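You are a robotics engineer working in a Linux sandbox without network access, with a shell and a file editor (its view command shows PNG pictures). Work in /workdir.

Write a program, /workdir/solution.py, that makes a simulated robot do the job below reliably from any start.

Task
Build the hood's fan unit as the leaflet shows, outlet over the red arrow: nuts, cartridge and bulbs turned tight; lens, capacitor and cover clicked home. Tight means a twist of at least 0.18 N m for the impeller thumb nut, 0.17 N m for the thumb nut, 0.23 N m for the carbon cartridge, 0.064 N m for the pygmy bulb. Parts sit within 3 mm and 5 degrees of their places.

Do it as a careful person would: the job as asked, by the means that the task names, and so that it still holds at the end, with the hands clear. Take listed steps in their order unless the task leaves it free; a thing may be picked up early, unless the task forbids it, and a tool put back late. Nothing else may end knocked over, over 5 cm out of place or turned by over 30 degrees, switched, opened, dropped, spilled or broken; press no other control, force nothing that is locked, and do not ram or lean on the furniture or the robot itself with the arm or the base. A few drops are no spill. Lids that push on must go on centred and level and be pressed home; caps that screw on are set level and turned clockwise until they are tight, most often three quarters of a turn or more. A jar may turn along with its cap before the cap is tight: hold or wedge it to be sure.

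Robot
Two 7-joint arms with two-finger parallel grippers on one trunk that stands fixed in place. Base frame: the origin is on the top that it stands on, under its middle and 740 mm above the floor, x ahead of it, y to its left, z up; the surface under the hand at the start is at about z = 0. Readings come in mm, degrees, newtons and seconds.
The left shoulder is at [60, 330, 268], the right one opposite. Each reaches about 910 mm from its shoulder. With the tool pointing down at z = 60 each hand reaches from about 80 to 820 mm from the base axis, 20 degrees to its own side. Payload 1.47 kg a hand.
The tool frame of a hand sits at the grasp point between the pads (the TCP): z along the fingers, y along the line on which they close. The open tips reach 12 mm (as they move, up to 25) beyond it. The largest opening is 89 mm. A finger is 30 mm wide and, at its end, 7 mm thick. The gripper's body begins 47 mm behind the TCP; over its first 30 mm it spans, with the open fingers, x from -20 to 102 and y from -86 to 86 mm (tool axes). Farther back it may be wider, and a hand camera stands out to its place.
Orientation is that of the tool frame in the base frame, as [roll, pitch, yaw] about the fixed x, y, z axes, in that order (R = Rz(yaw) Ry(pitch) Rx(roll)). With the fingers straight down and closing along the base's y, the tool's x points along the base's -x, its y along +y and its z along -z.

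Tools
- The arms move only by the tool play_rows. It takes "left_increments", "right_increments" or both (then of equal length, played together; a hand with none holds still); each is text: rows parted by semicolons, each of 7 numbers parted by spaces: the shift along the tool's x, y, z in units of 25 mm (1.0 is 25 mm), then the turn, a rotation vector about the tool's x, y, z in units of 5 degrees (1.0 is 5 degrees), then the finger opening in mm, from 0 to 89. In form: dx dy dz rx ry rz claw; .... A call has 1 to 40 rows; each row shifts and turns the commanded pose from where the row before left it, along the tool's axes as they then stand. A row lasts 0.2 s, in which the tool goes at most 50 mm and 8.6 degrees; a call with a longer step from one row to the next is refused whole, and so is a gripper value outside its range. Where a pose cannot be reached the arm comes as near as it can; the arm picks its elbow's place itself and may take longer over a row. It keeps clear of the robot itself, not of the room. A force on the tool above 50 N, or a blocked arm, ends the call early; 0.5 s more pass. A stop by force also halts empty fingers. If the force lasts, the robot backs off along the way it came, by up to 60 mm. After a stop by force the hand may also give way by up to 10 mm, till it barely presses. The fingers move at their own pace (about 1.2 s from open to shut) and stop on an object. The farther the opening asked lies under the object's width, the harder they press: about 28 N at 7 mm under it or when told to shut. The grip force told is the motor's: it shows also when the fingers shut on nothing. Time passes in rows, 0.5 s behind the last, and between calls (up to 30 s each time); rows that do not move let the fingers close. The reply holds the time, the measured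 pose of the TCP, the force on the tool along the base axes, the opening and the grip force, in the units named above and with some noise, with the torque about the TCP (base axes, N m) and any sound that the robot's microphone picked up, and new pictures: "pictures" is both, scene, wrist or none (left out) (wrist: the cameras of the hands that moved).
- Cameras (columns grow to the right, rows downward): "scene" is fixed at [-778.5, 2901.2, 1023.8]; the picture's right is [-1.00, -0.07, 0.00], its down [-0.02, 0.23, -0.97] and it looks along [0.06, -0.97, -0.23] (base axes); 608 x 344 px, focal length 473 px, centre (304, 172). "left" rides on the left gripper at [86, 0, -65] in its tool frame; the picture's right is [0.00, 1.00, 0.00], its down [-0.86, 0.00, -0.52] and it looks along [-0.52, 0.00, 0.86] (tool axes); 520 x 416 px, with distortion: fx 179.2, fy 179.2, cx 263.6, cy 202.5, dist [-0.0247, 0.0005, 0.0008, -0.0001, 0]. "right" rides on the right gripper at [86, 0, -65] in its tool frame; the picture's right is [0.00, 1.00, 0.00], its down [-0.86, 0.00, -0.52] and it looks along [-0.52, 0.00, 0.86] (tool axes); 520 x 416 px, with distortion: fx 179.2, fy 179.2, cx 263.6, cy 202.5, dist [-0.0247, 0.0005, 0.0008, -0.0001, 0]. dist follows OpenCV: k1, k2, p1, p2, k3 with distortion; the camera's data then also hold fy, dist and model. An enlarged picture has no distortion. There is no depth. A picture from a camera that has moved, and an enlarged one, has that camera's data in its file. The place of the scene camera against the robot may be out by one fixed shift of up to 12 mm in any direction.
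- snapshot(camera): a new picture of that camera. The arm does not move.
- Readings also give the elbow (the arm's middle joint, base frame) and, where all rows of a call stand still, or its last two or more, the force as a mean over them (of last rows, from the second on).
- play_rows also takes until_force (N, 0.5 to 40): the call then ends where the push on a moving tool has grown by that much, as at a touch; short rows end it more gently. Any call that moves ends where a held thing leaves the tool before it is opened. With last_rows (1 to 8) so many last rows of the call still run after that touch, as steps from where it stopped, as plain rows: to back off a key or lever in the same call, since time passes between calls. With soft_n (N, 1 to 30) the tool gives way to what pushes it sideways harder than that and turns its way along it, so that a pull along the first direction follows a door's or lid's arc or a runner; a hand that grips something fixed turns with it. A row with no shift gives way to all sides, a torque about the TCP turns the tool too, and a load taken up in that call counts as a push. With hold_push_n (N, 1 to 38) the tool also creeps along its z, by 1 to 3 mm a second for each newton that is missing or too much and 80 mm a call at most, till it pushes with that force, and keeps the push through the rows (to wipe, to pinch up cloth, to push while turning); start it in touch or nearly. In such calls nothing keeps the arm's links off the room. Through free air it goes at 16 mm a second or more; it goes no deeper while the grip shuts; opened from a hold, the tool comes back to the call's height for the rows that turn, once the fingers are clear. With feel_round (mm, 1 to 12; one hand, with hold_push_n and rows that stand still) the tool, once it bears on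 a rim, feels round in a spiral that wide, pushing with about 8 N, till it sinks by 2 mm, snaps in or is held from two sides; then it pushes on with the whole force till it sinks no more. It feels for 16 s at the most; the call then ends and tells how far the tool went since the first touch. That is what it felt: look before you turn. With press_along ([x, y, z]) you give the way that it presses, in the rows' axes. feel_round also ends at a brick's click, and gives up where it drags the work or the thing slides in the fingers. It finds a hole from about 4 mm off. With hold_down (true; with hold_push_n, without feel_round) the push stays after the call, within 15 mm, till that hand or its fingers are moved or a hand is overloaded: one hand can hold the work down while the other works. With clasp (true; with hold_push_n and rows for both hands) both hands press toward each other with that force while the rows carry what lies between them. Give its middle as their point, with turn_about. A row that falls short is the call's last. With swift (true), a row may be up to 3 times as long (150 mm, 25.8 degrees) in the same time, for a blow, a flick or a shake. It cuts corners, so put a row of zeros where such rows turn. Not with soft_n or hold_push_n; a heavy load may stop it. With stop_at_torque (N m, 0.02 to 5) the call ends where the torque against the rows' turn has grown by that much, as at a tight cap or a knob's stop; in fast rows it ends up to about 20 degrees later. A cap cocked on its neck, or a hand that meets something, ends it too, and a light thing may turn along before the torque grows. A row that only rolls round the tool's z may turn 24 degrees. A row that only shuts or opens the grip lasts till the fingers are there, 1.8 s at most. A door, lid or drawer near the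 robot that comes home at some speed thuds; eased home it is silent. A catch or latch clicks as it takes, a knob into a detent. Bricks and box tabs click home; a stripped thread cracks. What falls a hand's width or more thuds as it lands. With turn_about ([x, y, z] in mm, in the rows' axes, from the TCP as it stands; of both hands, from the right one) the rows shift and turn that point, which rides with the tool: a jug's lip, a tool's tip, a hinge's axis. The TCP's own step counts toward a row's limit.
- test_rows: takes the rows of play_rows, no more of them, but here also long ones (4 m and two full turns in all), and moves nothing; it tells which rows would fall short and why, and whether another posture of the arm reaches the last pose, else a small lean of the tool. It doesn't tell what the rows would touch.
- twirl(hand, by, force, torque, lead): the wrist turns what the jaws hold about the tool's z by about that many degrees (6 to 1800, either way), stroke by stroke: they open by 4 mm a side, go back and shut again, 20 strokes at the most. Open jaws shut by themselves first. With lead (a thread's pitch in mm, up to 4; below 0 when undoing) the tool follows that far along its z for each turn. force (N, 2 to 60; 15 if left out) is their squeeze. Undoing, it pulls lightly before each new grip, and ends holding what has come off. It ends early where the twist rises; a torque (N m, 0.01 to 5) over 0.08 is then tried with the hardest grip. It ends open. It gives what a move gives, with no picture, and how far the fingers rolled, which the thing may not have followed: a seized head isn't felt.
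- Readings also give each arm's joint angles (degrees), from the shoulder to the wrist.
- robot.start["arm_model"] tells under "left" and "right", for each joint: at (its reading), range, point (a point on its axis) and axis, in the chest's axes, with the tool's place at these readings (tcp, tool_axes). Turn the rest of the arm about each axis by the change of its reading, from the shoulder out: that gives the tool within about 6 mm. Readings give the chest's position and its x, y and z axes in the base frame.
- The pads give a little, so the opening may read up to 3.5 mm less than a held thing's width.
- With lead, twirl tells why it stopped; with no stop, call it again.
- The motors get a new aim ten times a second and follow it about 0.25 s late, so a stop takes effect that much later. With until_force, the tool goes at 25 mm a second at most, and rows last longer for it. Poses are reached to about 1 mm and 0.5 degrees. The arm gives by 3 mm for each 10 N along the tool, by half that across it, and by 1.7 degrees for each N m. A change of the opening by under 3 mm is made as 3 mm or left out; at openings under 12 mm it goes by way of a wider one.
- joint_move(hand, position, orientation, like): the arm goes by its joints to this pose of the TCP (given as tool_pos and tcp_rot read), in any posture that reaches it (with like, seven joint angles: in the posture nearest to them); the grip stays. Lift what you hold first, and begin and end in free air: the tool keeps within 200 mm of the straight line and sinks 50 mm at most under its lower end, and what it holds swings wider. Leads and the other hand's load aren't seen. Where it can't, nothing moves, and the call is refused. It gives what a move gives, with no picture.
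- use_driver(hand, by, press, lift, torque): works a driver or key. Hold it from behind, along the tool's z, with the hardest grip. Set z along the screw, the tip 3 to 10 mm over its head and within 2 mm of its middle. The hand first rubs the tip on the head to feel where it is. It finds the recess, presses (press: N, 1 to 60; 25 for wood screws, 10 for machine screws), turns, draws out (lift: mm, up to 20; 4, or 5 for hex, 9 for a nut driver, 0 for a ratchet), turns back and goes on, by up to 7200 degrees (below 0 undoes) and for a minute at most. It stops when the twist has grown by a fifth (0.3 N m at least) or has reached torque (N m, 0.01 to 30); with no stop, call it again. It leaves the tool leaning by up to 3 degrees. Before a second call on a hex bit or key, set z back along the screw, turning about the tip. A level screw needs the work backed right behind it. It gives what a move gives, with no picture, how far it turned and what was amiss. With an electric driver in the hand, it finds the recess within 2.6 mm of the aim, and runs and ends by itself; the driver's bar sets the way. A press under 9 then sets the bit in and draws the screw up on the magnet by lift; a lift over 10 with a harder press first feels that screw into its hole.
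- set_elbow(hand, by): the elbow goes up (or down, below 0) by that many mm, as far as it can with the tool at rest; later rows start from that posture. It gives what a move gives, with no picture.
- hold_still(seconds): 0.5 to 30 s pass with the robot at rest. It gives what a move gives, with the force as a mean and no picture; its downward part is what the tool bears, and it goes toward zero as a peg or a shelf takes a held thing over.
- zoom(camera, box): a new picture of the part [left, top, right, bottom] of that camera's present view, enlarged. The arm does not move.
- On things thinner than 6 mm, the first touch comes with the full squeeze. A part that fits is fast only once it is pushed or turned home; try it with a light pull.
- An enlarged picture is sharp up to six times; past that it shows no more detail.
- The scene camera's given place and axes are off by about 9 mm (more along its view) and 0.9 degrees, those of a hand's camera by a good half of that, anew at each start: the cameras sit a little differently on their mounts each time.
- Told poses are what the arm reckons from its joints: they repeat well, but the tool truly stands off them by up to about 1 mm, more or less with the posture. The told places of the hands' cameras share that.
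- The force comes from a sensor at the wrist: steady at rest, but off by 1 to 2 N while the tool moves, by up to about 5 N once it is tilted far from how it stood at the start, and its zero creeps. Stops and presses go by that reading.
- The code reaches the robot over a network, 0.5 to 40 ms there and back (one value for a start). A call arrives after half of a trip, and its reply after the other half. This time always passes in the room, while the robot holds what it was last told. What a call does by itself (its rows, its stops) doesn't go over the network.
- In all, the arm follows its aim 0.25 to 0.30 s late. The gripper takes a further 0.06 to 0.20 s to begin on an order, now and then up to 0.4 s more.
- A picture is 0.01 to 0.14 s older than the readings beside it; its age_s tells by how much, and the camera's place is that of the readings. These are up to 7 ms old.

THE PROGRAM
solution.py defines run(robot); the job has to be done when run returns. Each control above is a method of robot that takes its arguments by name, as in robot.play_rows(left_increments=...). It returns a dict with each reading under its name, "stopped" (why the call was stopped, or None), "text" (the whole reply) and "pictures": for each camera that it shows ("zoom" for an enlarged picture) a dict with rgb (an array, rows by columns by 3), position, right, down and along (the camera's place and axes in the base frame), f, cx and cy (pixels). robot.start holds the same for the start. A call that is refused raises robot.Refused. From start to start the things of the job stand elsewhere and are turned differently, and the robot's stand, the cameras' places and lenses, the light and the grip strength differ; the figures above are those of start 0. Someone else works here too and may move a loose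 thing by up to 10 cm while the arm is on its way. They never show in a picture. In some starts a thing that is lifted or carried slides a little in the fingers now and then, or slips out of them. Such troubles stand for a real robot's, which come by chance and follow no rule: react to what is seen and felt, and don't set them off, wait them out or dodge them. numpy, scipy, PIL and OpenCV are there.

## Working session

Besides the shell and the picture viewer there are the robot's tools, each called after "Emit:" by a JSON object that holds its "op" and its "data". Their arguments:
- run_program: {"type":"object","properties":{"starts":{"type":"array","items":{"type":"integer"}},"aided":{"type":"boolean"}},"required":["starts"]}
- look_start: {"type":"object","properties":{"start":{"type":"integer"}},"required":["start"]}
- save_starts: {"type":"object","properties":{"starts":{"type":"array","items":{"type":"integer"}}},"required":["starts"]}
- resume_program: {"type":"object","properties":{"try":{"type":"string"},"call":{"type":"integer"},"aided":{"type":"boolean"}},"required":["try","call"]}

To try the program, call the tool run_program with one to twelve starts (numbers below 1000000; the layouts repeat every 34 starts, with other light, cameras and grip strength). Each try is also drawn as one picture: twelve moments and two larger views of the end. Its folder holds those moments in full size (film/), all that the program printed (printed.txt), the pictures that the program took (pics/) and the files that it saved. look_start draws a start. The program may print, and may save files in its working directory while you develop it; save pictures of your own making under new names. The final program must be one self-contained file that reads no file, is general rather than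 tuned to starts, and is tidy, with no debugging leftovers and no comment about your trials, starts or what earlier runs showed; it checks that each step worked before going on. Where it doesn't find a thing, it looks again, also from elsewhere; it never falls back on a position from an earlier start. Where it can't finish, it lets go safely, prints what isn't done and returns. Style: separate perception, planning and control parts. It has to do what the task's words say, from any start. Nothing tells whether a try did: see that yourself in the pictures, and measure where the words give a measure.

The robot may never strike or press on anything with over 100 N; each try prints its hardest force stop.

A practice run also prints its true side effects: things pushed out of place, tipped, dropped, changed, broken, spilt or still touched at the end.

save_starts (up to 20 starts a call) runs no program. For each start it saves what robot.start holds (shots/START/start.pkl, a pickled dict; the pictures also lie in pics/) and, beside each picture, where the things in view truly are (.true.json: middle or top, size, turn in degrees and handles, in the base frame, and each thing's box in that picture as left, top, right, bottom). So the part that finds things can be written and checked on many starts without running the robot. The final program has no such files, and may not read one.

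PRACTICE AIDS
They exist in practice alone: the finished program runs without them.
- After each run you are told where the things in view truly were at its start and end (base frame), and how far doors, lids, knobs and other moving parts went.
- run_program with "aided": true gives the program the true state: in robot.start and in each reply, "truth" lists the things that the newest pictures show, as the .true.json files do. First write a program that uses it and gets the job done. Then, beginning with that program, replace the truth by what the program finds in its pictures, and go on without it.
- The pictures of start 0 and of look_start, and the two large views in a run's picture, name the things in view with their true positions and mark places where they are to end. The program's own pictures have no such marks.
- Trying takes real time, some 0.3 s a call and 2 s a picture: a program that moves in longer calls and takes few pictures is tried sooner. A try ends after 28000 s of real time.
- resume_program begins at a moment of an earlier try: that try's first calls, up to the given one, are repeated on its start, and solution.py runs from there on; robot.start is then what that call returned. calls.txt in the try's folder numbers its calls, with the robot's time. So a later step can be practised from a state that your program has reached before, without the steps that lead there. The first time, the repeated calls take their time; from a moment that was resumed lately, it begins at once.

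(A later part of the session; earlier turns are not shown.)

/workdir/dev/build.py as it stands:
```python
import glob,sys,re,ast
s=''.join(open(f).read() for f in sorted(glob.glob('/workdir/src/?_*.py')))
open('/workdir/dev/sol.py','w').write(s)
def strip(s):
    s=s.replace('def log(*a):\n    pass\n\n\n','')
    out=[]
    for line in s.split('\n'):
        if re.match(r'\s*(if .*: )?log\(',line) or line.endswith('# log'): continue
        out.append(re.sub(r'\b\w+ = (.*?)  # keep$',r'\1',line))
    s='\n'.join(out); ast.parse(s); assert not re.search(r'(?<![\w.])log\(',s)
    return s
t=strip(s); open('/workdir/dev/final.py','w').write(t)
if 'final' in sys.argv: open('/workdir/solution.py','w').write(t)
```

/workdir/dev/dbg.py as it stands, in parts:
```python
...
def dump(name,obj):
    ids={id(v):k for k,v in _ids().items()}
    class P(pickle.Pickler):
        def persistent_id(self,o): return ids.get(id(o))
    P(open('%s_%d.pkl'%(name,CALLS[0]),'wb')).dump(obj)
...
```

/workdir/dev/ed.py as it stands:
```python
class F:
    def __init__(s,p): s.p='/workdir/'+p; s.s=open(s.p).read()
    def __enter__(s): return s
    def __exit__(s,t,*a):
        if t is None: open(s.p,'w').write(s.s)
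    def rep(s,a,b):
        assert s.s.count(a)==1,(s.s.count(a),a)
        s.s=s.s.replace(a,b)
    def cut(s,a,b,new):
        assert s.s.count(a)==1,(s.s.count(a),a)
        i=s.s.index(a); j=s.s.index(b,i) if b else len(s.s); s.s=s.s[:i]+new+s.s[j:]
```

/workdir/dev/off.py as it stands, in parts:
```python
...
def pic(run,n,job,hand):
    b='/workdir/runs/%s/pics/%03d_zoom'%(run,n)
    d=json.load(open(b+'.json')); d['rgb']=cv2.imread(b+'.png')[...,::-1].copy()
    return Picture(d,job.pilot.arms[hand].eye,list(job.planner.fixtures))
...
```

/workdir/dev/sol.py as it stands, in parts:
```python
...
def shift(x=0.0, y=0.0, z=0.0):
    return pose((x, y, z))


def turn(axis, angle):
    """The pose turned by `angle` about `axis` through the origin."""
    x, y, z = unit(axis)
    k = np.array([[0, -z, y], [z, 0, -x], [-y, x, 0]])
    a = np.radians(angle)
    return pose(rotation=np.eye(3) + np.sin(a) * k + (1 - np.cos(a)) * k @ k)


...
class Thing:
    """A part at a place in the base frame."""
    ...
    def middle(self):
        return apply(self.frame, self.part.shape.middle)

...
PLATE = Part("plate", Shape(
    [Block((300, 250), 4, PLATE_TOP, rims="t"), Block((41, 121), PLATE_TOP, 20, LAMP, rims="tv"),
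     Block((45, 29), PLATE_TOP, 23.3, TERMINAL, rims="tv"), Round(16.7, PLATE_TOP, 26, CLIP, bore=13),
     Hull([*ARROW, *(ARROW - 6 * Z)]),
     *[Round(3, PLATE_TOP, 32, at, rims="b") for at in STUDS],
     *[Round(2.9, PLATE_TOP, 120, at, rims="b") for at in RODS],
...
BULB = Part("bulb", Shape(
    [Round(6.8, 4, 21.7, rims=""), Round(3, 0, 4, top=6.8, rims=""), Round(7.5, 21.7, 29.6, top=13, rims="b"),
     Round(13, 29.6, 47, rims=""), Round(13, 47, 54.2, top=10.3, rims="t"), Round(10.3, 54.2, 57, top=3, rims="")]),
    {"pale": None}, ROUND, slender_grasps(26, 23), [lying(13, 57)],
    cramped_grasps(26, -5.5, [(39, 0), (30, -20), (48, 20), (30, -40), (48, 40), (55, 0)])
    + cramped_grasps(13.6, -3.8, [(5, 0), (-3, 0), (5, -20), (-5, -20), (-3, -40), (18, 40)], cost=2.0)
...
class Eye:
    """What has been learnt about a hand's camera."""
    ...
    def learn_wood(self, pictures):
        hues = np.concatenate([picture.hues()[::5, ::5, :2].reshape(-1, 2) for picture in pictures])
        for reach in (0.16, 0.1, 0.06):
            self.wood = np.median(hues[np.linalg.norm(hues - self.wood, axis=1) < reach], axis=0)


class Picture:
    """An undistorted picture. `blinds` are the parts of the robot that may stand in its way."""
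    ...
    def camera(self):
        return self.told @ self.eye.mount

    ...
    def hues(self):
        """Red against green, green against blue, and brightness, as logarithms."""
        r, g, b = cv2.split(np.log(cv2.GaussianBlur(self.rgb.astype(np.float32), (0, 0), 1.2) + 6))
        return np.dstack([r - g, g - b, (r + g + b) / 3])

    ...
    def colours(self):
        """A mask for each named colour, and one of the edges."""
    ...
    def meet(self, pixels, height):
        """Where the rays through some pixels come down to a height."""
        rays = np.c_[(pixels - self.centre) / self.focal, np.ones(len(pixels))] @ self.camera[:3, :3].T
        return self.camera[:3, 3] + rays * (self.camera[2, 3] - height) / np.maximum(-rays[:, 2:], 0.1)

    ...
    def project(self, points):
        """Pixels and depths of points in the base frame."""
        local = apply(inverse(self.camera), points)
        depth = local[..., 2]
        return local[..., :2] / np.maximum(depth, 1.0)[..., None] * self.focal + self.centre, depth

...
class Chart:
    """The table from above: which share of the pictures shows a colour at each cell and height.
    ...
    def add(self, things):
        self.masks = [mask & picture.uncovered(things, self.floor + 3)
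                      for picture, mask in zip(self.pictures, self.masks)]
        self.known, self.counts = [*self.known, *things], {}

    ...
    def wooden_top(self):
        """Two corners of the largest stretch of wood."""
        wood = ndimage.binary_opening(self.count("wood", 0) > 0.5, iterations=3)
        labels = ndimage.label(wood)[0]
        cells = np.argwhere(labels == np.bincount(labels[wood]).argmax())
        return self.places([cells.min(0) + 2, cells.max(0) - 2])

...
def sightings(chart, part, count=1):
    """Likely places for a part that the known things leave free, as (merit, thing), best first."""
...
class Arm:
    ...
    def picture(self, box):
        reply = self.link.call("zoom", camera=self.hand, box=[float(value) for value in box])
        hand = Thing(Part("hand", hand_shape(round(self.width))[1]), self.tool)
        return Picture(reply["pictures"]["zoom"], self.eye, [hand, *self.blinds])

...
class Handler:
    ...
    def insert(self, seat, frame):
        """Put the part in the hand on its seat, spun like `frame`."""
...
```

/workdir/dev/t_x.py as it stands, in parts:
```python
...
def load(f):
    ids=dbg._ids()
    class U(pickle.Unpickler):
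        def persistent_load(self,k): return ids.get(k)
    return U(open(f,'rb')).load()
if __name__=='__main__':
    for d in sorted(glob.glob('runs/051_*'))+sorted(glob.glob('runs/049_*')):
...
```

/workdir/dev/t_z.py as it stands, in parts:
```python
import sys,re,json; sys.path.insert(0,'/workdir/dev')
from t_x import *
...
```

```bash
cd /workdir; sed -n 1,75p src/c_perception.py; sed -n 186,370p src/c_perception.py
```

```text
# =============================================================================
# Perception: fitting the models' edges to pictures
# =============================================================================

# Red against green and green against blue, from the wood's.
HUES = {"wood": (0, 0), "beige": (-0.11, -0.12), "grey": (-0.18, -0.25), "blue": (-0.5, -0.62),
        "yellow": (0.02, 0.62), "orange": (0.4, 0.12), "red": (0.55, -0.2)}


@dataclass
class Eye:
    """What has been learnt about a hand's camera."""
    mount: np.ndarray = field(default_factory=pose)                                # how it sits off its told place
    wood: np.ndarray = field(default_factory=lambda: np.array([0.18, 0.29]))       # the table's hue in its pictures

    def learn_wood(self, pictures):
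        hues = np.concatenate([picture.hues()[::5, ::5, :2].reshape(-1, 2) for picture in pictures])
        for reach in (0.16, 0.1, 0.06):
            self.wood = np.median(hues[np.linalg.norm(hues - self.wood, axis=1) < reach], axis=0)


class Picture:
    """An undistorted picture. `blinds` are the parts of the robot that may stand in its way."""

    def __init__(self, data, eye, blinds):
        u, _, v = np.linalg.svd(np.array([data["right"], data["down"], data["along"]]).T)
        self.told = pose(data["position"], u @ v)
        self.eye, self.blinds = eye, blinds
        self.rgb, self.focal = np.asarray(data["rgb"]), data["f"]
        self.centre = np.array([data["cx"], data["cy"]]) - 0.5
        self.size = np.array(self.rgb.shape[1::-1])

    @property
    def camera(self):
        return self.told @ self.eye.mount

    @cached_property
    def tones(self):
        return cv2.GaussianBlur(np.sqrt(self.rgb.astype(np.float32) / 255 + 0.01), (0, 0), 0.9)

    def hues(self):
        """Red against green, green against blue, and brightness, as logarithms."""
        r, g, b = cv2.split(np.log(cv2.GaussianBlur(self.rgb.astype(np.float32), (0, 0), 1.2) + 6))
        return np.dstack([r - g, g - b, (r + g + b) / 3])

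    @cached_property
    def colours(self):
        """A mask for each named colour, and one of the edges."""
        hues = self.hues()
        named = np.float32([self.eye.wood + hue for hue in HUES.values()])
        nearest = np.argmin([np.sum((hues[..., :2] - hue) ** 2, -1) for hue in named], 0)
        masks = {name: nearest == i for i, name in enumerate(HUES)}
        light = hues[..., 2] - np.median(hues[masks["wood"], 2] if masks["wood"].mean() > 0.05 else hues[..., 2] - 0.3)
        masks["dark"] = masks["grey"] & (light < -0.3) | (nearest < 3) & (light < -0.55)
        masks["pale"] = (masks["grey"] + 0.5 * masks["beige"]) * (light > -0.35)
        masks["table"] = masks["wood"] + 0.5 * masks["beige"]
        masks["any"] = np.ones_like(masks["wood"])
        slope = np.linalg.norm(np.dstack([cv2.Sobel(self.tones, -1, *order) / 8 for order in ((1, 0), (0, 1))]), axis=2)
        masks["edge"] = cv2.dilate(np.uint8(slope > 0.014), np.ones((5, 5)))
        return {name: np.uint8(255.0 * mask) for name, mask in masks.items()}

    def meet(self, pixels, height):
        """Where the rays through some pixels come down to a height."""
        rays = np.c_[(pixels - self.centre) / self.focal, np.ones(len(pixels))] @ self.camera[:3, :3].T
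        return self.camera[:3, 3] + rays * (self.camera[2, 3] - height) / np.maximum(-rays[:, 2:], 0.1)

    def uncovered(self, things, height):
        """A mask of the pixels that show nothing of the things above a height."""
        grid = np.stack(np.meshgrid(*(np.arange(2, size, 5) for size in self.size)), -1)
        ground = self.meet(grid.reshape(-1, 2), height)
        free = np.ones(len(ground), bool)
        for thing in things:
            free[free] = ~thing.hides(ground[free], self.camera[:3, 3], 2.0)


# =============================================================================
# Perception: finding things on the table
# =============================================================================

CELL, STOREY, HIGHEST_CHARTED = 3.0, 6.0, 135.0


def spread_out(points, count):
    """So many of the points, each as far as can be from those before it."""
    chosen, distance = [], np.linalg.norm(points - points.mean(0), axis=1) + 1e6
    while len(chosen) < min(count, len(points)):
        chosen.append(points[distance.argmax()])
        distance = np.minimum(distance, np.linalg.norm(points - chosen[-1], axis=1))
    return np.array(chosen)


@lru_cache(maxsize=None)
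def template(part, rest):
    """A part from above: points that show each of its colours, points on its outline, and points just outside it."""
    back, surface = inverse(part.spills[rest]), apply(part.spills[rest], part.shape.surface)
    step, margin = 1.0 + part.shape.reach / 200, 5.0 + part.shape.reach / 40
    axes = [np.arange(values.min() - 2 * margin, values.max() + 2 * margin, step) for values in surface.T[:2]]
    tops = np.stack(np.meshgrid(*axes, [0.0]), -1)[:, :, 0]
    for z in np.arange(1, surface[:, 2].max(), 2 * step):
        level = (tops * [1, 1, 0] + z * Z).reshape(-1, 3)
        tops[part.shape.distance(apply(back, level)).reshape(tops.shape[:2]) < 0, 2] = z
    depth = step * ndimage.distance_transform_edt(tops[..., 2])
    gap, nearest = ndimage.distance_transform_edt(tops[..., 2] == 0, step, return_indices=True)
    tops[..., 2] = tops[(*nearest, 2)]
    low = tops[..., 2] < HIGHEST_CHARTED
    main, *others = part.colours
    flat = tops.reshape(-1, 3)
    inside = {main: np.r_[spread_out(tops[low & (depth > 1.9) & (depth < 5)], 32),
                          spread_out(tops[low & (depth > 2.9)], 16)]}
    for colour in others:
        points = flat[part.shape.solids[part.colours[colour]].distance(apply(back, flat)) < -0.1]
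        if len(points):
            inside[colour] = spread_out(points[points[:, 2] > points[:, 2].max() - 1], 16)
    rim, ring = depth == step, np.abs(gap - margin) < step
    return inside, spread_out(tops[low & rim], 36), spread_out(tops[low & ring], 36)


class Chart:
    """The table from above: which share of the pictures shows a colour at each cell and height.

    `table` and `region` are pairs of corners. Neither the room beyond the table counts, nor the known things
    where they rise above `floor`, the height at which parts are sought.
    """

    def __init__(self, pictures, table, region=None, floor=0.0):
        self.pictures, self.table, self.floor, self.border = pictures, np.array(table, float), floor, 90
        low, high = np.clip(table if region is None else region, *table)
        self.corner = low - self.border * CELL
        self.size = ((high - low) / CELL).astype(int) + 2 * self.border + 1
        self.masks = [picture.uncovered(picture.blinds, floor) for picture in pictures]
        self.known, self.counts = [], {}

    def add(self, things):
        self.masks = [mask & picture.uncovered(things, self.floor + 3)
                      for picture, mask in zip(self.pictures, self.masks)]
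        self.known, self.counts = [*self.known, *things], {}

    def places(self, cells):
        return self.corner + CELL * np.asarray(cells)

    def cells(self, places):
        return np.round((places[..., :2] - self.corner) / CELL).astype(int).clip(0, self.size - 1)

    def count(self, colour, storey):
        """The colour's share at each cell; for "any", whether the cell is seen."""
        if (colour, storey) not in self.counts:
            total, seen, height = np.zeros(self.size, np.float32), np.zeros(self.size, np.float32), storey * STOREY
            for picture, mask in zip(self.pictures, self.masks):
                eye = picture.camera[:3, 3]
                view = picture.meet(picture.size * [[0, 0], [0, 1], [1, 0], [1, 1]], height)
                table = self.table + (eye[:2] - self.table) * height / eye[2]
                low, high = self.cells(np.clip([view.min(0)[:2], view.max(0)[:2]], *table))
                if (high > low).all() and eye[2] > height + 20:
                    lens = np.c_[np.diag([picture.focal, picture.focal, 0])[:, :2], [*picture.centre, 1]]
                    plane = np.c_[CELL * np.eye(4)[:, [1, 0]], [*self.places(low), height, 1]]
                    for sums, image in ((total, picture.colours[colour] & mask), (seen, mask)):
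                        sums[low[0]:high[0], low[1]:high[1]] += cv2.warpPerspective(
                            image, lens @ inverse(picture.camera)[:3] @ plane, tuple((high - low)[::-1]),
                            flags=cv2.INTER_LINEAR | cv2.WARP_INVERSE_MAP)
            self.counts[colour, storey] = np.float16(total / np.maximum(seen, 255))
        return self.counts[colour, storey]

    def shares(self, colour, points, cells):
        """The colour's share at each of the points, as seen from each of the cells."""
        offsets = np.round(points[:, :2] / CELL).astype(int) @ [self.size[1], 1]
        storeys = np.round(points[:, 2] / STOREY).astype(int)
        return np.array([self.count(colour, storey).take(cells + offset) for offset, storey in zip(offsets, storeys)],
                        np.float32)

    def wooden_top(self):
        """Two corners of the largest stretch of wood."""
        wood = ndimage.binary_opening(self.count("wood", 0) > 0.5, iterations=3)
        labels = ndimage.label(wood)[0]
        cells = np.argwhere(labels == np.bincount(labels[wood]).argmax())
        return self.places([cells.min(0) + 2, cells.max(0) - 2])

    def guesses(self, part, rest, count):
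        """The poses at which the colours best match a part in this rest, with their scores."""
        def shown(colour, points, unseen):
            return self.shares(colour, points, live) + unseen * (1 - self.shares("any", points, live))

        inside, rim, ring = template(part, rest)
        main, reach = next(iter(inside)), np.linalg.norm(ring[:, :2], axis=1).max()
        stride = 1 + int(reach / 130)
        grid = np.stack(np.meshgrid(*(np.arange(self.border, size - self.border, stride) for size in self.size)), -1)
        cells = grid.reshape(-1, 2) @ [self.size[1], 1]
        span = 360 / (len(part.symmetry) if abs(part.spills[rest][2, 2]) > 0.99 else 1)
        found = []
        for yaw in np.arange(0, span, np.clip(np.degrees(4.5 / reach), 2, 15)):
            frame = shift(z=self.floor) @ turn(Z, yaw)
            live = cells[self.shares(main, apply(frame, inside[main][-5:]), cells).mean(0) > 0.3]
            shares = [shown(colour, apply(frame, points), 0.2).mean(0) for colour, points in inside.items()]
            score = np.prod(shares, 0) ** (1 / len(shares))
            live, score = live[score > 0.3], score[score > 0.3]
            if self.floor:
                score *= shown("edge", apply(frame, rim), 0.3).mean(0)
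            else:
                bare = np.max([shown("table", apply(frame, ring * [1, 1, up]), 0.75) for up in (0, 1)], 0)
                score *= bare.mean(0) ** 2
            places = self.places(np.transpose(np.divmod(live, self.size[1])))
            found.append(np.c_[score, places, np.full(len(live), yaw)])
        found, best = np.concatenate(found), []
        while len(best) < count and len(found):
            score, x, y, yaw = found[found[:, 0].argmax()]
            best.append((score, shift(x, y, self.floor) @ turn(Z, yaw) @ part.spills[rest], (x, y)))
            few_here = sum(math.dist((x, y), entry[2]) < reach for entry in best) < 4
            turned = (np.abs(wrap(found[:, 3] - yaw, span)) > 35) & few_here
            found = found[(np.hypot(found[:, 1] - x, found[:, 2] - y) > 0.8 * reach) | turned]
        return [entry[:2] for entry in best]


def overlap(first, second):
    """Whether two things claim the same space, even with the first raised off whatever it lies on."""
    if np.linalg.norm(first.middle - second.middle) > first.part.shape.reach + second.part.shape.reach:
        return False
    first = Thing(first.part, shift(z=2) @ first.frame)
    return any((b.part.shape.distance(apply(inverse(b.frame), a.surface())) < 0).mean() > 0.25
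               for a, b in ((first, second), (second, first)))


def gaps(thing, others):
    """A thing's surface, and how far each point of it keeps from the table and from what else could bear it."""
    points = thing.surface()
    near = [other for other in others if other.part is not LEAFLET
            and math.dist(other.middle, thing.middle) < other.part.shape.reach + thing.part.shape.reach]
    distances = [other.part.shape.distance(apply(inverse(other.frame), points)) for other in near]
    return points, np.min([points[:, 2], *distances], 0)


def unsteadiness(thing, others):
    """From 0 to 1: how unlikely a thing is to lie so, because it floats, is sunk into something or would topple."""
    points, gap = gaps(thing, others)
    footing = points[gap < max(gap.min(), 0) + 4, :2] - thing.middle[:2]
    overhang = -np.max(footing @ polar(1, np.arange(0, 360, 30)), 0).min()
    return min(0.04 * max(abs(gap.min()) - 1.5, 0) + np.clip(0.015 * (overhang - 3), 0, 0.2), 1)


def locate(pictures, thing, doubt, spreads, others=(), leeway=0.0):
    """Slide a thing until it matches the pictures; with `leeway`, raise and tilt it too. Returns the fit."""
    pictures = [picture for picture in pictures if picture.shows(thing.surface()[::20]).any()] or pictures[:1]
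    spins_freely = thing.part.symmetry is ROUND and abs(thing.frame[2, 2]) > 0.9
    freedom = doubt * LEVEL + YAW * (not spins_freely) * np.degrees(doubt / min(thing.part.shape.reach, 60))
    fit = fit_edges(pictures, [thing], pose(thing.middle), freedom + leeway * ASKEW, spreads, others)
    thing.frame = fit.motion @ thing.frame
    return fit


def colour_share(pictures, colour, thing, others):
    """The share of a thing's upper half that shows in a colour; None if it is mostly out of sight."""
    points = thing.surface()
    points = points[points[:, 2] > thing.middle[2]]
    points, seen = points[::1 + len(points) // 150], []
    for picture in pictures:
        columns, rows = np.round(picture.project(points[picture.shows(points, others)])[0].T).astype(int)
        seen.extend(picture.colours[colour][rows, columns] / 255)
    return np.mean(seen) if len(seen) > 0.4 * len(points) else None
```

```bash
cd /workdir; cat > dev/t_410.py <<'EOF'
import sys; sys.path.insert(0,'/workdir/dev')
import glob,json,re,cv2
import sol
from sol import *
np.set_printoptions(precision=2,suppress=True,linewidth=200)
D='runs/060_start410/pics/'
EYES={'l':Eye(),'r':Eye()}
def pics(a,b,eye):
    out=[]
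    for n in range(a,b):
        f=D+'%03d_zoom'%n
        try: d=json.load(open(f+'.json'))
        except FileNotFoundError: continue
        d['rgb']=cv2.imread(f+'.png')[...,::-1].copy()
        p=Picture(d,EYES[eye],[]); p.n=n; out.append(p)
    return out
def crop(p,pt,r=60):
    uv=p.project(np.array([pt],float))[0][0]
    if not (0<uv[0]<p.size[0] and 0<uv[1]<p.size[1]): return None
    ims=[p.rgb[...,::-1], cv2.cvtColor(p.colours['pale'],cv2.COLOR_GRAY2BGR)]
    ims=[cv2.resize(cv2.getRectSubPix(np.ascontiguousarray(im),(2*r,2*r),(float(uv[0]),float(uv[1]))),(200,200)) for im in ims]
    im=np.vstack(ims); cv2.putText(im,str(p.n),(3,15),0,0.5,(0,255,0)); return im
if __name__=='__main__':
    R=pics(770,785,'r')+pics(812,827,'r'); L=pics(789,809,'l')+pics(830,845,'l')
    EYES['r'].learn_wood(R); EYES['l'].learn_wood(L); print(EYES['r'].wood,EYES['l'].wood)
    rows=[]
    for pt,P in (([378,168,13],R+L),([506,-26,13],R+L),([390,-770,13],R+L+pics(749,752,'r'))):
        ims=[c for c in (crop(p,pt) for p in P) if c is not None][:6]
        rows.append(np.hstack(ims+[np.zeros((400,200,3),np.uint8)]*(6-len(ims))))
    cv2.imwrite('v/a.png',np.vstack(rows))
EOF
OMP_NUM_THREADS=1 timeout 100 python dev/t_410.py; grep -n "^BULB" -B3 -A8 src/b_parts.py; grep -n "^STOCK" -A4 src/b_parts.py; sed -n 448,476p src/c_perception.py
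```

```text
[0.2  0.29] [0.16 0.19]
221-    {"dark": None, "blue": 1}, spins(2),
222-    [pinch(pose(), 12.1, 24.5, pitch, cost=abs(pitch) / 4)[0] for pitch in (0, -20, 20)])
223-
224:BULB = Part("bulb", Shape(
225-    [Round(6.8, 4, 21.7, rims=""), Round(3, 0, 4, top=6.8, rims=""), Round(7.5, 21.7, 29.6, top=13, rims="b"),
226-     Round(13, 29.6, 47, rims=""), Round(13, 47, 54.2, top=10.3, rims="t"), Round(10.3, 54.2, 57, top=3, rims="")]),
227-    {"pale": None}, ROUND, slender_grasps(26, 23), [lying(13, 57)],
228-    cramped_grasps(26, -5.5, [(39, 0), (30, -20), (48, 20), (30, -40), (48, 40), (55, 0)])
229-    + cramped_grasps(13.6, -3.8, [(5, 0), (-3, 0), (5, -20), (-5, -20), (-3, -40), (18, 40)], cost=2.0)
230-    + pinch(shift(z=28.5) @ turn(Y, 90) @ turn(Z, 90), 57, -5.5, play=9, cost=4.0))
231-
232-NESTS = [shift(x, 0, 4) for x in (-28, 28)]   # where bulbs stand in their holder
310:STOCK = [{LEAFLET: 1, HOUSING: 1, GUARD: 1, CARTRIDGE: 1, IMPELLER: 1},
311-         {MOTOR: 1, LENS: 1, HOLDER: 1, BURNER: 1, COVER: 1, CAPACITOR: 1},
312-         {BULB: 2, IMPELLER_NUT: 1, THUMB_NUT: 2, GROMMET: 3}]

class World:
    def __init__(self, fixtures):
        self.fixtures, self.table = fixtures, np.array([(-150, -900), (850, 1100)])
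        self.plate, self.loose, self.clutter = None, [], np.empty((0, 3))
        self.mounted = {}   # for each seat, the part's pose in the plate's frame

    def assembly(self):
        mounted = [Thing(seat.part, self.plate.frame @ frame) for seat, frame in self.mounted.items()]
        return [self.plate, *mounted] if self.plate else []

    def mount(self, thing, seat):
        """Count a part as fitted."""
        spin = heading(thing.frame[:2, 0]) - heading((self.plate.frame @ seat.frame)[:2, 0])
        self.loose.remove(thing)
        self.mounted[seat] = seat.frame @ turn(Z, spin)

    def things(self, *without):
        return [thing for thing in (*self.assembly(), *self.loose, *self.fixtures) if thing not in without]

    def room(self, *without):
        return Room(np.concatenate([self.clutter, *(thing.surface() for thing in self.things(*without))]))

    def missing(self):
        """The parts of the stock whose place isn't known, with their number."""
        return Counter({part: count for group in STOCK for part, count in group.items()}) - Counter(
            thing.part for thing in self.things())

    def find_plate(self, pictures):
```

View /workdir/v/a.png

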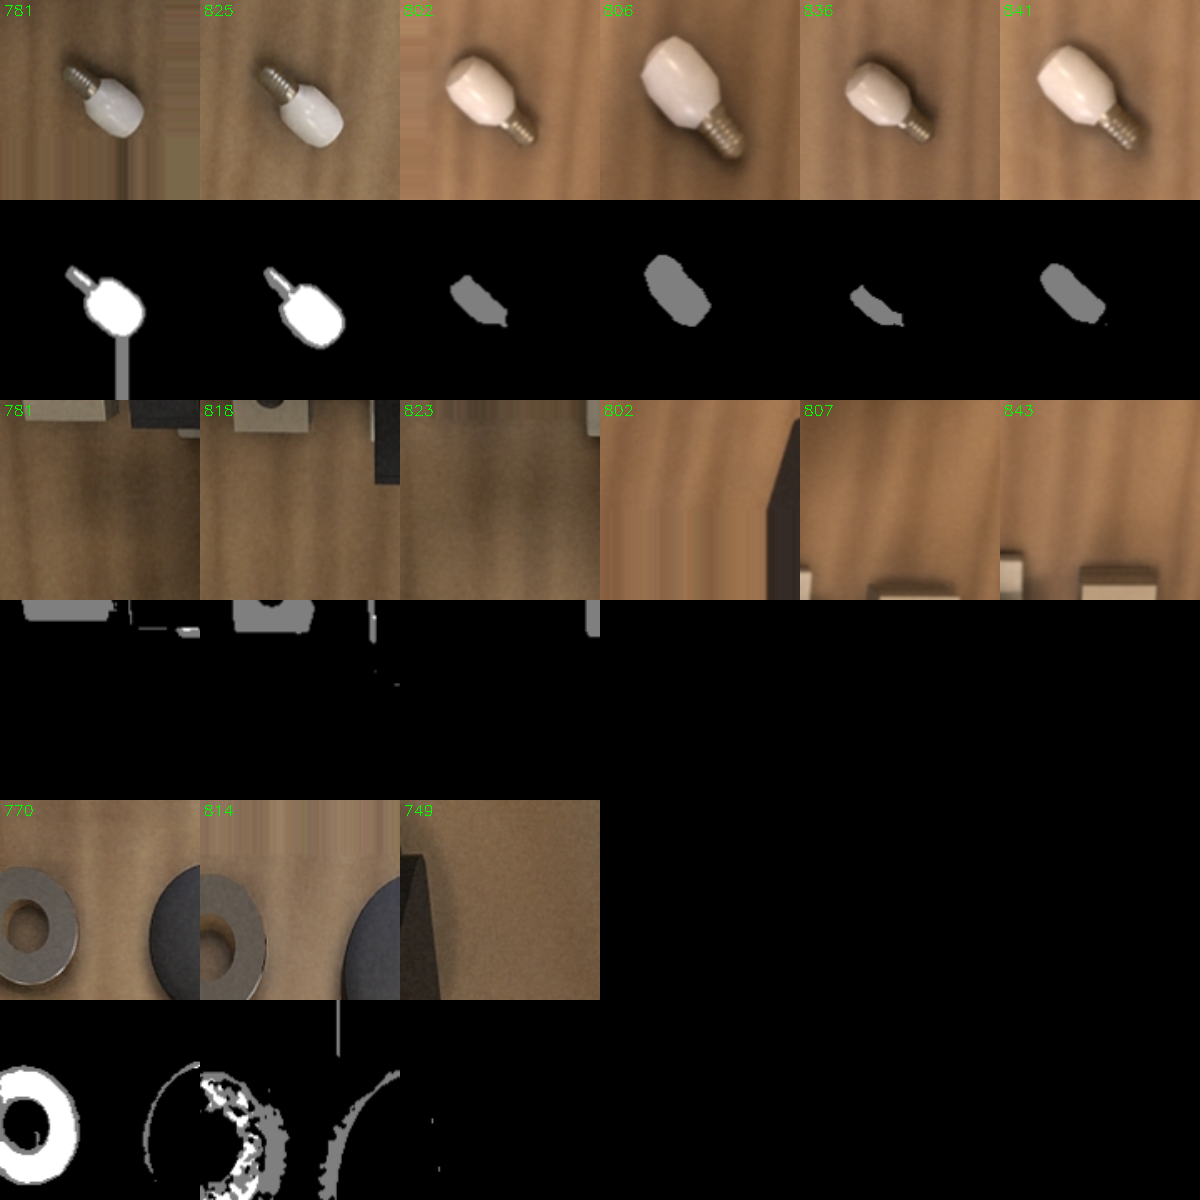

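```bash
cd /workdir; cat > dev/t_wood.py <<'EOF'
import sys; sys.path.insert(0,'/workdir/dev')
import glob,json,re,cv2,os,pickle
from sol import *
np.set_printoptions(precision=2,suppress=True,linewidth=200)
def load(d):
    fs=sorted(glob.glob(d+'/pics/*_zoom.json'),key=lambda f:int(re.search(r'(\d+)_zoom',f).group(1)))[:28]
    out=[]
    for f in fs:
        j=json.load(open(f)); j['rgb']=cv2.imread(f[:-4]+'png')[...,::-1].copy(); out.append(Picture(j,Eye(),[]))
    return out[:12],out[12:]
data={}
for d in sorted(sum([glob.glob('runs/%s_start*'%k) for k in sys.argv[2:]],[])):
    try: sets=load(d)
    except Exception as e: continue
    for side,P in zip('rl',sets):
        if len(P)<12 or any(abs(p.camera[2,3]-450)>5 for p in P): continue
        H=[];G=[]
        for p in P:
            h=p.hues()[::5,::5]; 
            px=np.stack(np.meshgrid(*(np.arange(0,s,5) for s in p.size)),-1).reshape(-1,2)
            H.append(h.reshape(-1,3)); G.append(p.meet(px,0)[:,:2])
        data[d[5:]+side]=(np.concatenate(H).astype(np.float16),np.concatenate(G).astype(np.float16))
pickle.dump(data,open(sys.argv[1],'wb'))
EOF
(OMP_NUM_THREADS=1 timeout 200 python dev/t_wood.py /tmp/w1.pkl 060 056 055 051 & OMP_NUM_THREADS=1 timeout 200 python dev/t_wood.py /tmp/w2.pkl 04? 03? ; wait)
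cat > dev/t_wood2.py <<'EOF'
import pickle,numpy as np
np.set_printoptions(precision=2,suppress=True,linewidth=200)
data={**pickle.load(open('/tmp/w1.pkl','rb')),**pickle.load(open('/tmp/w2.pkl','rb'))}
print(len(data)); A=[]
for k,(H,G) in data.items():
    H=H.astype(float)[:,:2]; G=G.astype(float)
    old=np.array([.18,.29])
    for r in (.16,.1,.06): old=np.median(H[np.linalg.norm(H-old,axis=1)<r],axis=0)
    on=(G[:,0]>100)&(G[:,0]<600)
    h=H[on]; new=np.median(h,axis=0); first=new
    for r in (.16,.1,.06): new=np.median(h[np.linalg.norm(h-new,axis=1)<r],axis=0)
    share=(np.linalg.norm(h-new,axis=1)<.06).mean()
    A.append([*new,share,np.linalg.norm(first-new),np.linalg.norm(old-new)])
    if np.linalg.norm(old-new)>0.012 or share<0.45: print(k,old,first,new,round(share,2))
A=np.array(A); print(A.min(0),np.median(A,axis=0),A.max(0))
EOF
OMP_NUM_THREADS=1 timeout 100 python dev/t_wood2.py
```

```text
258
051_start341l [0.22 0.32] [0.18 0.24] [0.18 0.24] 0.24
051_start342l [0.2 0.3] [0.15 0.21] [0.16 0.22] 0.26
051_start344l [0.19 0.29] [0.13 0.21] [0.18 0.27] 0.38
051_start345l [0.22 0.33] [0.18 0.28] [0.22 0.32] 0.44
051_start346l [0.19 0.3 ] [0.14 0.21] [0.18 0.27] 0.33
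051_start347l [0.21 0.31] [0.16 0.22] [0.18 0.27] 0.31
051_start348l [0.2  0.31] [0.13 0.21] [0.18 0.27] 0.34
051_start363l [0.18 0.28] [0.15 0.24] [0.18 0.27] 0.47
051_start367l [0.17 0.25] [0.15 0.21] [0.17 0.24] 0.53
051_start372r [0.16 0.27] [0.14 0.22] [0.15 0.25] 0.55
051_start372l [0.18 0.29] [0.12 0.2 ] [0.13 0.21] 0.27
055_start349l [0.21 0.33] [0.16 0.26] [0.19 0.31] 0.33
055_start350l [0.24 0.33] [0.2  0.28] [0.24 0.33] 0.43
055_start351l [0.19 0.3 ] [0.14 0.22] [0.16 0.25] 0.31
055_start352l [0.18 0.3 ] [0.12 0.21] [0.13 0.22] 0.2
055_start353l [0.19 0.3 ] [0.15 0.25] [0.18 0.29] 0.43
055_start354r [0.22 0.3 ] [0.19 0.23] [0.22 0.3 ] 0.44
055_start355l [0.19 0.28] [0.13 0.18] [0.14 0.19] 0.25
055_start356l [0.16 0.28] [0.11 0.22] [0.15 0.27] 0.43
055_start358l [0.18 0.29] [0.15 0.25] [0.18 0.28] 0.44
055_start359r [0.19 0.27] [0.17 0.24] [0.18 0.26] 0.6
055_start359l [0.21 0.32] [0.17 0.27] [0.2 0.3] 0.46
056_start361r [0.22 0.3 ] [0.19 0.24] [0.22 0.3 ] 0.44
056_start362l [0.14 0.25] [0.11 0.2 ] [0.14 0.24] 0.47
056_start364l [0.21 0.31] [0.16 0.22] [0.17 0.23] 0.28
056_start365l [0.22 0.33] [0.18 0.28] [0.21 0.32] 0.44
056_start366l [0.17 0.28] [0.15 0.24] [0.17 0.27] 0.57
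056_start368l [0.2  0.32] [0.15 0.24] [0.19 0.3 ] 0.36
056_start370l [0.22 0.31] [0.19 0.27] [0.22 0.3 ] 0.48
056_start373l [0.18 0.3 ] [0.15 0.24] [0.18 0.28] 0.43
056_start375l [0.19 0.29] [0.13 0.18] [0.14 0.18] 0.24
060_start400l [0.18 0.27] [0.16 0.24] [0.17 0.26] 0.56
060_start401l [0.19 0.3 ] [0.17 0.25] [0.18 0.28] 0.53
060_start402l [0.18 0.31] [0.12 0.24] [0.16 0.3 ] 0.36
060_start403l [0.17 0.27] [0.1  0.16] [0.11 0.16] 0.23
060_start406r [0.19 0.27] [0.17 0.22] [0.19 0.25] 0.53
060_start406l [0.18 0.27] [0.11 0.16] [0.12 0.16] 0.23
060_start407l [0.2  0.29] [0.16 0.24] [0.19 0.27] 0.44
060_start409l [0.19 0.3 ] [0.15 0.22] [0.16 0.23] 0.3
060_start410l [0.16 0.19] [0.24 0.27] [0.26 0.28] 0.28
031_start100r [0.23 0.31] [0.2  0.26] [0.22 0.3 ] 0.5
031_start100l [0.2  0.31] [0.15 0.22] [0.16 0.23] 0.25
031_start68l [0.2 0.3] [0.18 0.26] [0.19 0.29] 0.53
031_start69l [0.2  0.29] [0.13 0.18] [0.13 0.18] 0.23
031_start73l [0.29 0.35] [0.26 0.32] [0.29 0.35] 0.44
031_start75l [0.21 0.33] [0.16 0.24] [0.2 0.3] 0.35
031_start78l [0.23 0.33] [0.18 0.28] [0.22 0.32] 0.43
031_start91l [0.2  0.28] [0.17 0.24] [0.19 0.27] 0.49
034_start113l [0.19 0.28] [0.14 0.19] [0.15 0.2 ] 0.25
034_start125l [0.21 0.29] [0.18 0.24] [0.2  0.27] 0.48
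034_start126l [0.19 0.27] [0.13 0.17] [0.14 0.18] 0.27
034_start131l [0.18 0.31] [0.11 0.19] [0.12 0.19] 0.23
034_start134r [0.16 0.29] [0.14 0.24] [0.15 0.28] 0.49
034_start134l [0.16 0.3 ] [0.11 0.23] [0.13 0.24] 0.31
037_start4l [0.22 0.33] [0.17 0.26] [0.22 0.32] 0.38
037_start6l [0.19 0.31] [0.14 0.22] [0.17 0.27] 0.33
037_start8l [0.17 0.29] [0.12 0.2 ] [0.16 0.26] 0.34
037_start9l [0.23 0.32] [0.17 0.24] [0.21 0.29] 0.32
038_start140l [0.22 0.32] [0.17 0.25] [0.22 0.31] 0.38
038_start142l [0.19 0.3 ] [0.14 0.21] [0.17 0.27] 0.33
038_start144l [0.2  0.32] [0.14 0.24] [0.18 0.29] 0.34
038_start145l [0.19 0.28] [0.14 0.19] [0.18 0.24] 0.35
038_start148l [0.22 0.28] [0.16 0.18] [0.16 0.18] 0.2
038_start149l [0.2  0.29] [0.15 0.23] [0.19 0.28] 0.44
038_start159l [0.16 0.29] [0.14 0.25] [0.16 0.28] 0.48
038_start168r [0.19 0.28] [0.17 0.23] [0.19 0.26] 0.54
038_start168l [0.2  0.31] [0.14 0.2 ] [0.14 0.2 ] 0.23
039_start14r [0.19 0.27] [0.16 0.2 ] [0.19 0.27] 0.43
039_start15l [0.21 0.32] [0.16 0.23] [0.17 0.24] 0.25
039_start16l [0.19 0.28] [0.14 0.22] [0.18 0.26] 0.43
039_start9l [0.23 0.32] [0.17 0.24] [0.21 0.29] 0.32
040_start188l [0.17 0.28] [0.13 0.23] [0.17 0.27] 0.43
040_start189l [0.25 0.33] [0.21 0.28] [0.25 0.32] 0.44
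040_start191r [0.13 0.27] [0.1  0.19] [0.13 0.26] 0.43
040_start192l [0.14 0.25] [0.11 0.2 ] [0.13 0.24] 0.47
040_start195l [0.21 0.32] [0.17 0.28] [0.2  0.32] 0.45
040_start196l [0.13 0.26] [0.11 0.23] [0.12 0.25] 0.57
040_start197l [0.2 0.3] [0.17 0.26] [0.19 0.29] 0.53
040_start198l [0.2  0.32] [0.15 0.23] [0.19 0.3 ] 0.37
040_start199l [0.17 0.28] [0.11 0.17] [0.11 0.18] 0.24
042_start179l [0.21 0.3 ] [0.15 0.21] [0.19 0.27] 0.31
042_start184r [0.19 0.3 ] [0.16 0.23] [0.19 0.29] 0.43
042_start185l [0.19 0.31] [0.13 0.22] [0.14 0.23] 0.26
042_start186l [0.24 0.31] [0.2  0.25] [0.23 0.3 ] 0.43
042_start200l [0.25 0.3 ] [0.22 0.26] [0.24 0.29] 0.47
042_start202r [0.19 0.3 ] [0.17 0.26] [0.18 0.28] 0.54
042_start202l [0.19 0.3 ] [0.14 0.19] [0.14 0.2 ] 0.25
042_start203l [0.25 0.3 ] [0.21 0.24] [0.24 0.28] 0.42
042_start223l [0.24 0.29] [0.2  0.24] [0.23 0.28] 0.46
042_start227l [0.17 0.28] [0.14 0.24] [0.16 0.27] 0.48
042_start230l [0.16 0.27] [0.14 0.23] [0.15 0.26] 0.55
046_start234l [0.24 0.32] [0.2  0.28] [0.23 0.31] 0.48
047_start268l [0.21 0.29] [0.18 0.24] [0.2  0.28] 0.49
047_start273l [0.16 0.28] [0.11 0.2 ] [0.12 0.21] 0.3
047_start274l [0.21 0.32] [0.16 0.24] [0.17 0.25] 0.26
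047_start276l [0.19 0.31] [0.13 0.22] [0.17 0.29] 0.37
047_start277l [0.23 0.35] [0.19 0.3 ] [0.23 0.34] 0.43
047_start278l [0.2  0.29] [0.15 0.21] [0.19 0.27] 0.34
047_start279l [0.21 0.31] [0.15 0.21] [0.18 0.26] 0.3
047_start280r [0.15 0.25] [0.13 0.21] [0.14 0.24] 0.56
047_start280l [0.19 0.29] [0.13 0.19] [0.18 0.26] 0.35
048_start281l [0.19 0.29] [0.13 0.19] [0.16 0.25] 0.32
048_start282l [0.2  0.32] [0.16 0.27] [0.2  0.31] 0.44
048_start283l [0.2 0.3] [0.14 0.2 ] [0.14 0.2 ] 0.24
048_start284l [0.18 0.29] [0.12 0.2 ] [0.13 0.2 ] 0.22
048_start285r [0.18 0.29] [0.15 0.24] [0.18 0.27] 0.54
048_start285l [0.2  0.29] [0.16 0.24] [0.2  0.28] 0.44
048_start289l [0.19 0.3 ] [0.16 0.26] [0.18 0.29] 0.5
048_start290l [0.19 0.33] [0.14 0.27] [0.18 0.31] 0.43
048_start293r [0.16 0.26] [0.13 0.19] [0.16 0.26] 0.44
049_start296l [0.18 0.28] [0.13 0.19] [0.14 0.2 ] 0.27
049_start298l [0.17 0.27] [0.15 0.23] [0.16 0.26] 0.55
049_start299l [0.23 0.36] [0.2  0.32] [0.22 0.35] 0.53
049_start300l [0.2 0.3] [0.14 0.22] [0.19 0.29] 0.38
049_start301l [0.22 0.32] [0.17 0.23] [0.18 0.23] 0.23
049_start304r [0.16 0.29] [0.14 0.24] [0.15 0.27] 0.53
049_start304l [0.13 0.27] [0.08 0.18] [0.09 0.19] 0.27
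[0.09 0.16 0.2  0.   0.  ] [0.18 0.28 0.5  0.04 0.01] [0.29 0.35 0.6  0.08 0.13]
```

```bash
cd /workdir; cat > dev/t_wood2.py <<'EOF'
import pickle,numpy as np
from scipy import ndimage
np.set_printoptions(precision=2,suppress=True,linewidth=200)
data={**pickle.load(open('/tmp/w1.pkl','rb')),**pickle.load(open('/tmp/w2.pkl','rb'))}
print(len(data)); A=[]
def shiftm(H,c,rs):
    for r in rs: c=np.median(H[np.linalg.norm(H-c,axis=1)<r],axis=0)
    return c
for k,(H,G) in data.items():
    H=H.astype(float)[:,:2]; G=G.astype(float)
    old=shiftm(H,np.array([.18,.29]),(.16,.1,.06))
    # A: warmer part of the middle of the table
    h=H[(np.abs(G-[380,50])<[250,300]).all(1)]
    w=h.sum(1); a0=np.median(h[w>np.median(w)],axis=0); a=shiftm(H,a0,(.1,.06,.06))
    # B: warmest fifth of everything
    w=H.sum(1); b0=np.median(H[w>np.quantile(w,.75)],axis=0); b=shiftm(H,b0,(.1,.06,.06))
    share=(np.linalg.norm(h-a,axis=1)<.06).mean()
    A.append([*a,share,np.linalg.norm(a0-a),np.linalg.norm(old-a),np.linalg.norm(b0-b),np.linalg.norm(old-b)])
    if max(np.linalg.norm(old-a),np.linalg.norm(old-b))>0.012: print(k,old,'A',a0,a,round(share,2),'B',b0,b)
A=np.array(A); np.set_printoptions(precision=3); print(A.min(0),np.median(A,axis=0),A.max(0),sep='\n')
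EOF
OMP_NUM_THREADS=1 timeout 100 python dev/t_wood2.py
```

```text
258
051_start341l [0.22 0.32] A [0.25 0.36] [0.24 0.35] 0.62 B [0.25 0.38] [0.24 0.35]
055_start352l [0.18 0.3 ] A [0.2  0.35] [0.19 0.32] 0.55 B [0.2  0.36] [0.19 0.32]
056_start364l [0.21 0.31] A [0.22 0.33] [0.22 0.32] 0.61 B [0.23 0.35] [0.22 0.32]
060_start409l [0.19 0.3 ] A [0.22 0.32] [0.2  0.31] 0.61 B [0.22 0.35] [0.21 0.31]
060_start410l [0.16 0.19] A [0.31 0.37] [0.3  0.35] 0.65 B [0.31 0.4 ] [0.3  0.35]
031_start100r [0.23 0.31] A [0.24 0.34] [0.24 0.33] 0.45 B [0.25 0.35] [0.24 0.33]
031_start73l [0.29 0.35] A [0.3  0.37] [0.29 0.37] 0.54 B [0.31 0.4 ] [0.29 0.37]
034_start134r [0.16 0.29] A [0.18 0.32] [0.16 0.3 ] 0.43 B [0.19 0.33] [0.17 0.31]
034_start134l [0.16 0.3 ] A [0.18 0.32] [0.17 0.3 ] 0.61 B [0.19 0.34] [0.17 0.31]
037_start6r [0.15 0.29] A [0.15 0.31] [0.15 0.3 ] 0.36 B [0.18 0.33] [0.15 0.3 ]
037_start9l [0.23 0.32] A [0.24 0.33] [0.24 0.33] 0.5 B [0.25 0.37] [0.24 0.33]
038_start142r [0.2  0.28] A [0.2 0.3] [0.2  0.29] 0.33 B [0.23 0.32] [0.21 0.3 ]
038_start148l [0.22 0.28] A [0.24 0.32] [0.23 0.29] 0.57 B [0.24 0.33] [0.23 0.29]
039_start15l [0.21 0.32] A [0.23 0.34] [0.22 0.33] 0.61 B [0.23 0.37] [0.22 0.33]
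039_start9l [0.23 0.32] A [0.24 0.33] [0.24 0.33] 0.5 B [0.25 0.37] [0.24 0.33]
048_start284l [0.18 0.29] A [0.2  0.34] [0.19 0.31] 0.56 B [0.2  0.35] [0.19 0.31]
049_start301l [0.22 0.32] A [0.25 0.34] [0.24 0.34] 0.59 B [0.25 0.37] [0.24 0.34]
049_start304r [0.16 0.29] A [0.18 0.31] [0.16 0.29] 0.42 B [0.19 0.32] [0.17 0.3 ]
[0.094 0.225 0.23  0.001 0.    0.022 0.   ]
[0.193 0.295 0.475 0.015 0.001 0.036 0.003]
[0.301 0.366 0.769 0.059 0.213 0.051 0.214]
```

```bash
cd /workdir; cp -r src src_bak_060; cp dev/sol.py dev/sol_old.py; python - <<'EOF'
import sys; sys.path.insert(0,'dev')
from ed import F
with F('src/c_perception.py') as f:
    f.rep('''    def learn_wood(self, pictures):
        hues = np.concatenate([picture.hues()[::5, ::5, :2].reshape(-1, 2) for picture in pictures])
        for reach in (0.16, 0.1, 0.06):
''','''    def learn_wood(self, pictures):
        """Find the table's hue, which is the warmest of those that fill much of a survey's pictures."""
        hues = np.concatenate([picture.hues()[::5, ::5, :2].reshape(-1, 2) for picture in pictures])
        warmth = hues.sum(1)
        self.wood = np.median(hues[warmth >= np.quantile(warmth, 0.75)], axis=0)
        for reach in (0.1, 0.06, 0.06):
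''')
EOF
python dev/build.py; cat > dev/t_410b.py <<'EOF'
from t_410 import *
import sol_old
R1,R2,L1,L2=pics(770,785,'r'),pics(812,827,'r'),pics(789,809,'l'),pics(830,845,'l')
for name,learn in (('old',sol_old.Eye.learn_wood),('new',Eye.learn_wood)):
    for R,L in ((R1,L1),(R2,L2)):
        for p in R+L: p.__dict__.pop('colours',None)
        learn(EYES['r'],R); learn(EYES['l'],L)
        table=Chart(R+L,np.array([(-150,-900),(850,1100)])).wooden_top()
        chart=Chart(R+L,table,np.array([344,-210])+[[-625],[625]])
        chart.add([Thing(PLATE,shift(344,-210)@turn(Z,-90))][:0])
        print(name,EYES['r'].wood,EYES['l'].wood,table.tolist(),[(round(float(m),2),*t.middle[:2].round().tolist()) for m,t in sightings(chart,BULB,2)[:4]])
EOF
cat > dev/t_wood3.py <<'EOF'
import sys; sys.path.insert(0,'/workdir/dev')
import glob,json,re,cv2
from sol import *
import sol_old
np.set_printoptions(precision=2,suppress=True,linewidth=200)
n=0
for d in sorted(sum([glob.glob('runs/%s_start*'%k) for k in sys.argv[1:]],[])):
    fs=sorted(glob.glob(d+'/pics/*_zoom.json'),key=lambda f:int(re.search(r'(\d+)_zoom',f).group(1)))
    J=[(f,json.load(open(f))) for f in fs]
    second=[(f,j) for f,j in J if abs(j['position'][2]-450)<4 and abs(j['position'][0]-440)<4]
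    if len(second)<24: continue
    for side,first,S in (('r',J[:12],second[:12]),('l',J[12:28],second[12:24])):
        P=lambda S:[Picture({**j,'rgb':cv2.imread(f[:-4]+'png')[...,::-1].copy()},Eye(),[]) for f,j in S]
        a,b,o=Eye(),Eye(),sol_old.Eye(); p1,p2=P(first),P(S)
        a.learn_wood(p1); b.learn_wood(p2); o.learn_wood(p1); o.learn_wood(p2); n+=1
        if max(np.linalg.norm(a.wood-b.wood),np.linalg.norm(o.wood-b.wood))>0.025: print(d[5:],side,'first',a.wood,'second',b.wood,'old second',o.wood)
print(n)
EOF
(cd dev; ln -sf ../runs runs 2>/dev/null; true); rm -f dev/runs; (OMP_NUM_THREADS=1 PYTHONPATH=dev timeout 150 python dev/t_410b.py & OMP_NUM_THREADS=1 timeout 150 python dev/t_wood3.py 060 05? 04? 03?; wait)
```

```text
060_start410 l first [0.3  0.35] second [0.3  0.35] old second [0.16 0.19]
22
Traceback (most recent call last):
  File "/workdir/dev/t_410b.py", line 1, in <module>
    from t_410 import *
  File "/workdir/dev/t_410.py", line 2, in <module>
    import glob,json,re,cv2
ModuleNotFoundError: No module named 'cv2'
```

```bash
cd /workdir; OMP_NUM_THREADS=1 timeout 150 python dev/t_410b.py
```

```text
old [0.2  0.29] [0.16 0.19] [[-144.0, -894.0], [840.0, 1065.0]] [(0.28, 413.0, -761.0), (0.26, 410.0, -761.0), (0.19, -57.0, -596.0), (0.17, 414.0, -753.0)]
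old [0.21 0.3 ] [0.16 0.19] [[-63.0, -786.0], [840.0, 942.0]] [(0.16, 578.0, -412.0), (0.16, 596.0, -565.0), (0.15, 763.0, -697.0), (0.15, 593.0, -584.0)]
new [0.21 0.3 ] [0.31 0.36] [[-63.0, -894.0], [774.0, 399.0]] [(0.52, 376.0, 165.0), (0.39, 389.0, 15.0), (0.35, 363.0, 180.0), (0.28, 413.0, -761.0)]
new [0.21 0.3 ] [0.3  0.35] [[-63.0, -786.0], [774.0, 402.0]] [(0.41, 375.0, 167.0), (0.25, 391.0, 18.0), (0.25, 370.0, 164.0), (0.24, 363.0, 181.0)]
```

```bash
cd /workdir; python dev/build.py final; awk 'length>120' solution.py | wc -l; python dev/undef.py | tail -6; diff dev/final_060.py solution.py; cp solution.py dev/final_061.py
```

```text
0
unused globals ['run']
unused methods []
unread attrs []
unread fields []
unknown attrs []
long lines []
621a622
>         """Find the table's hue, which is the warmest of those that fill much of a survey's pictures."""
623c624,626
<         for reach in (0.16, 0.1, 0.06):
---
>         warmth = hues.sum(1)
>         self.wood = np.median(hues[warmth >= np.quantile(warmth, 0.75)], axis=0)
>         for reach in (0.1, 0.06, 0.06):
```

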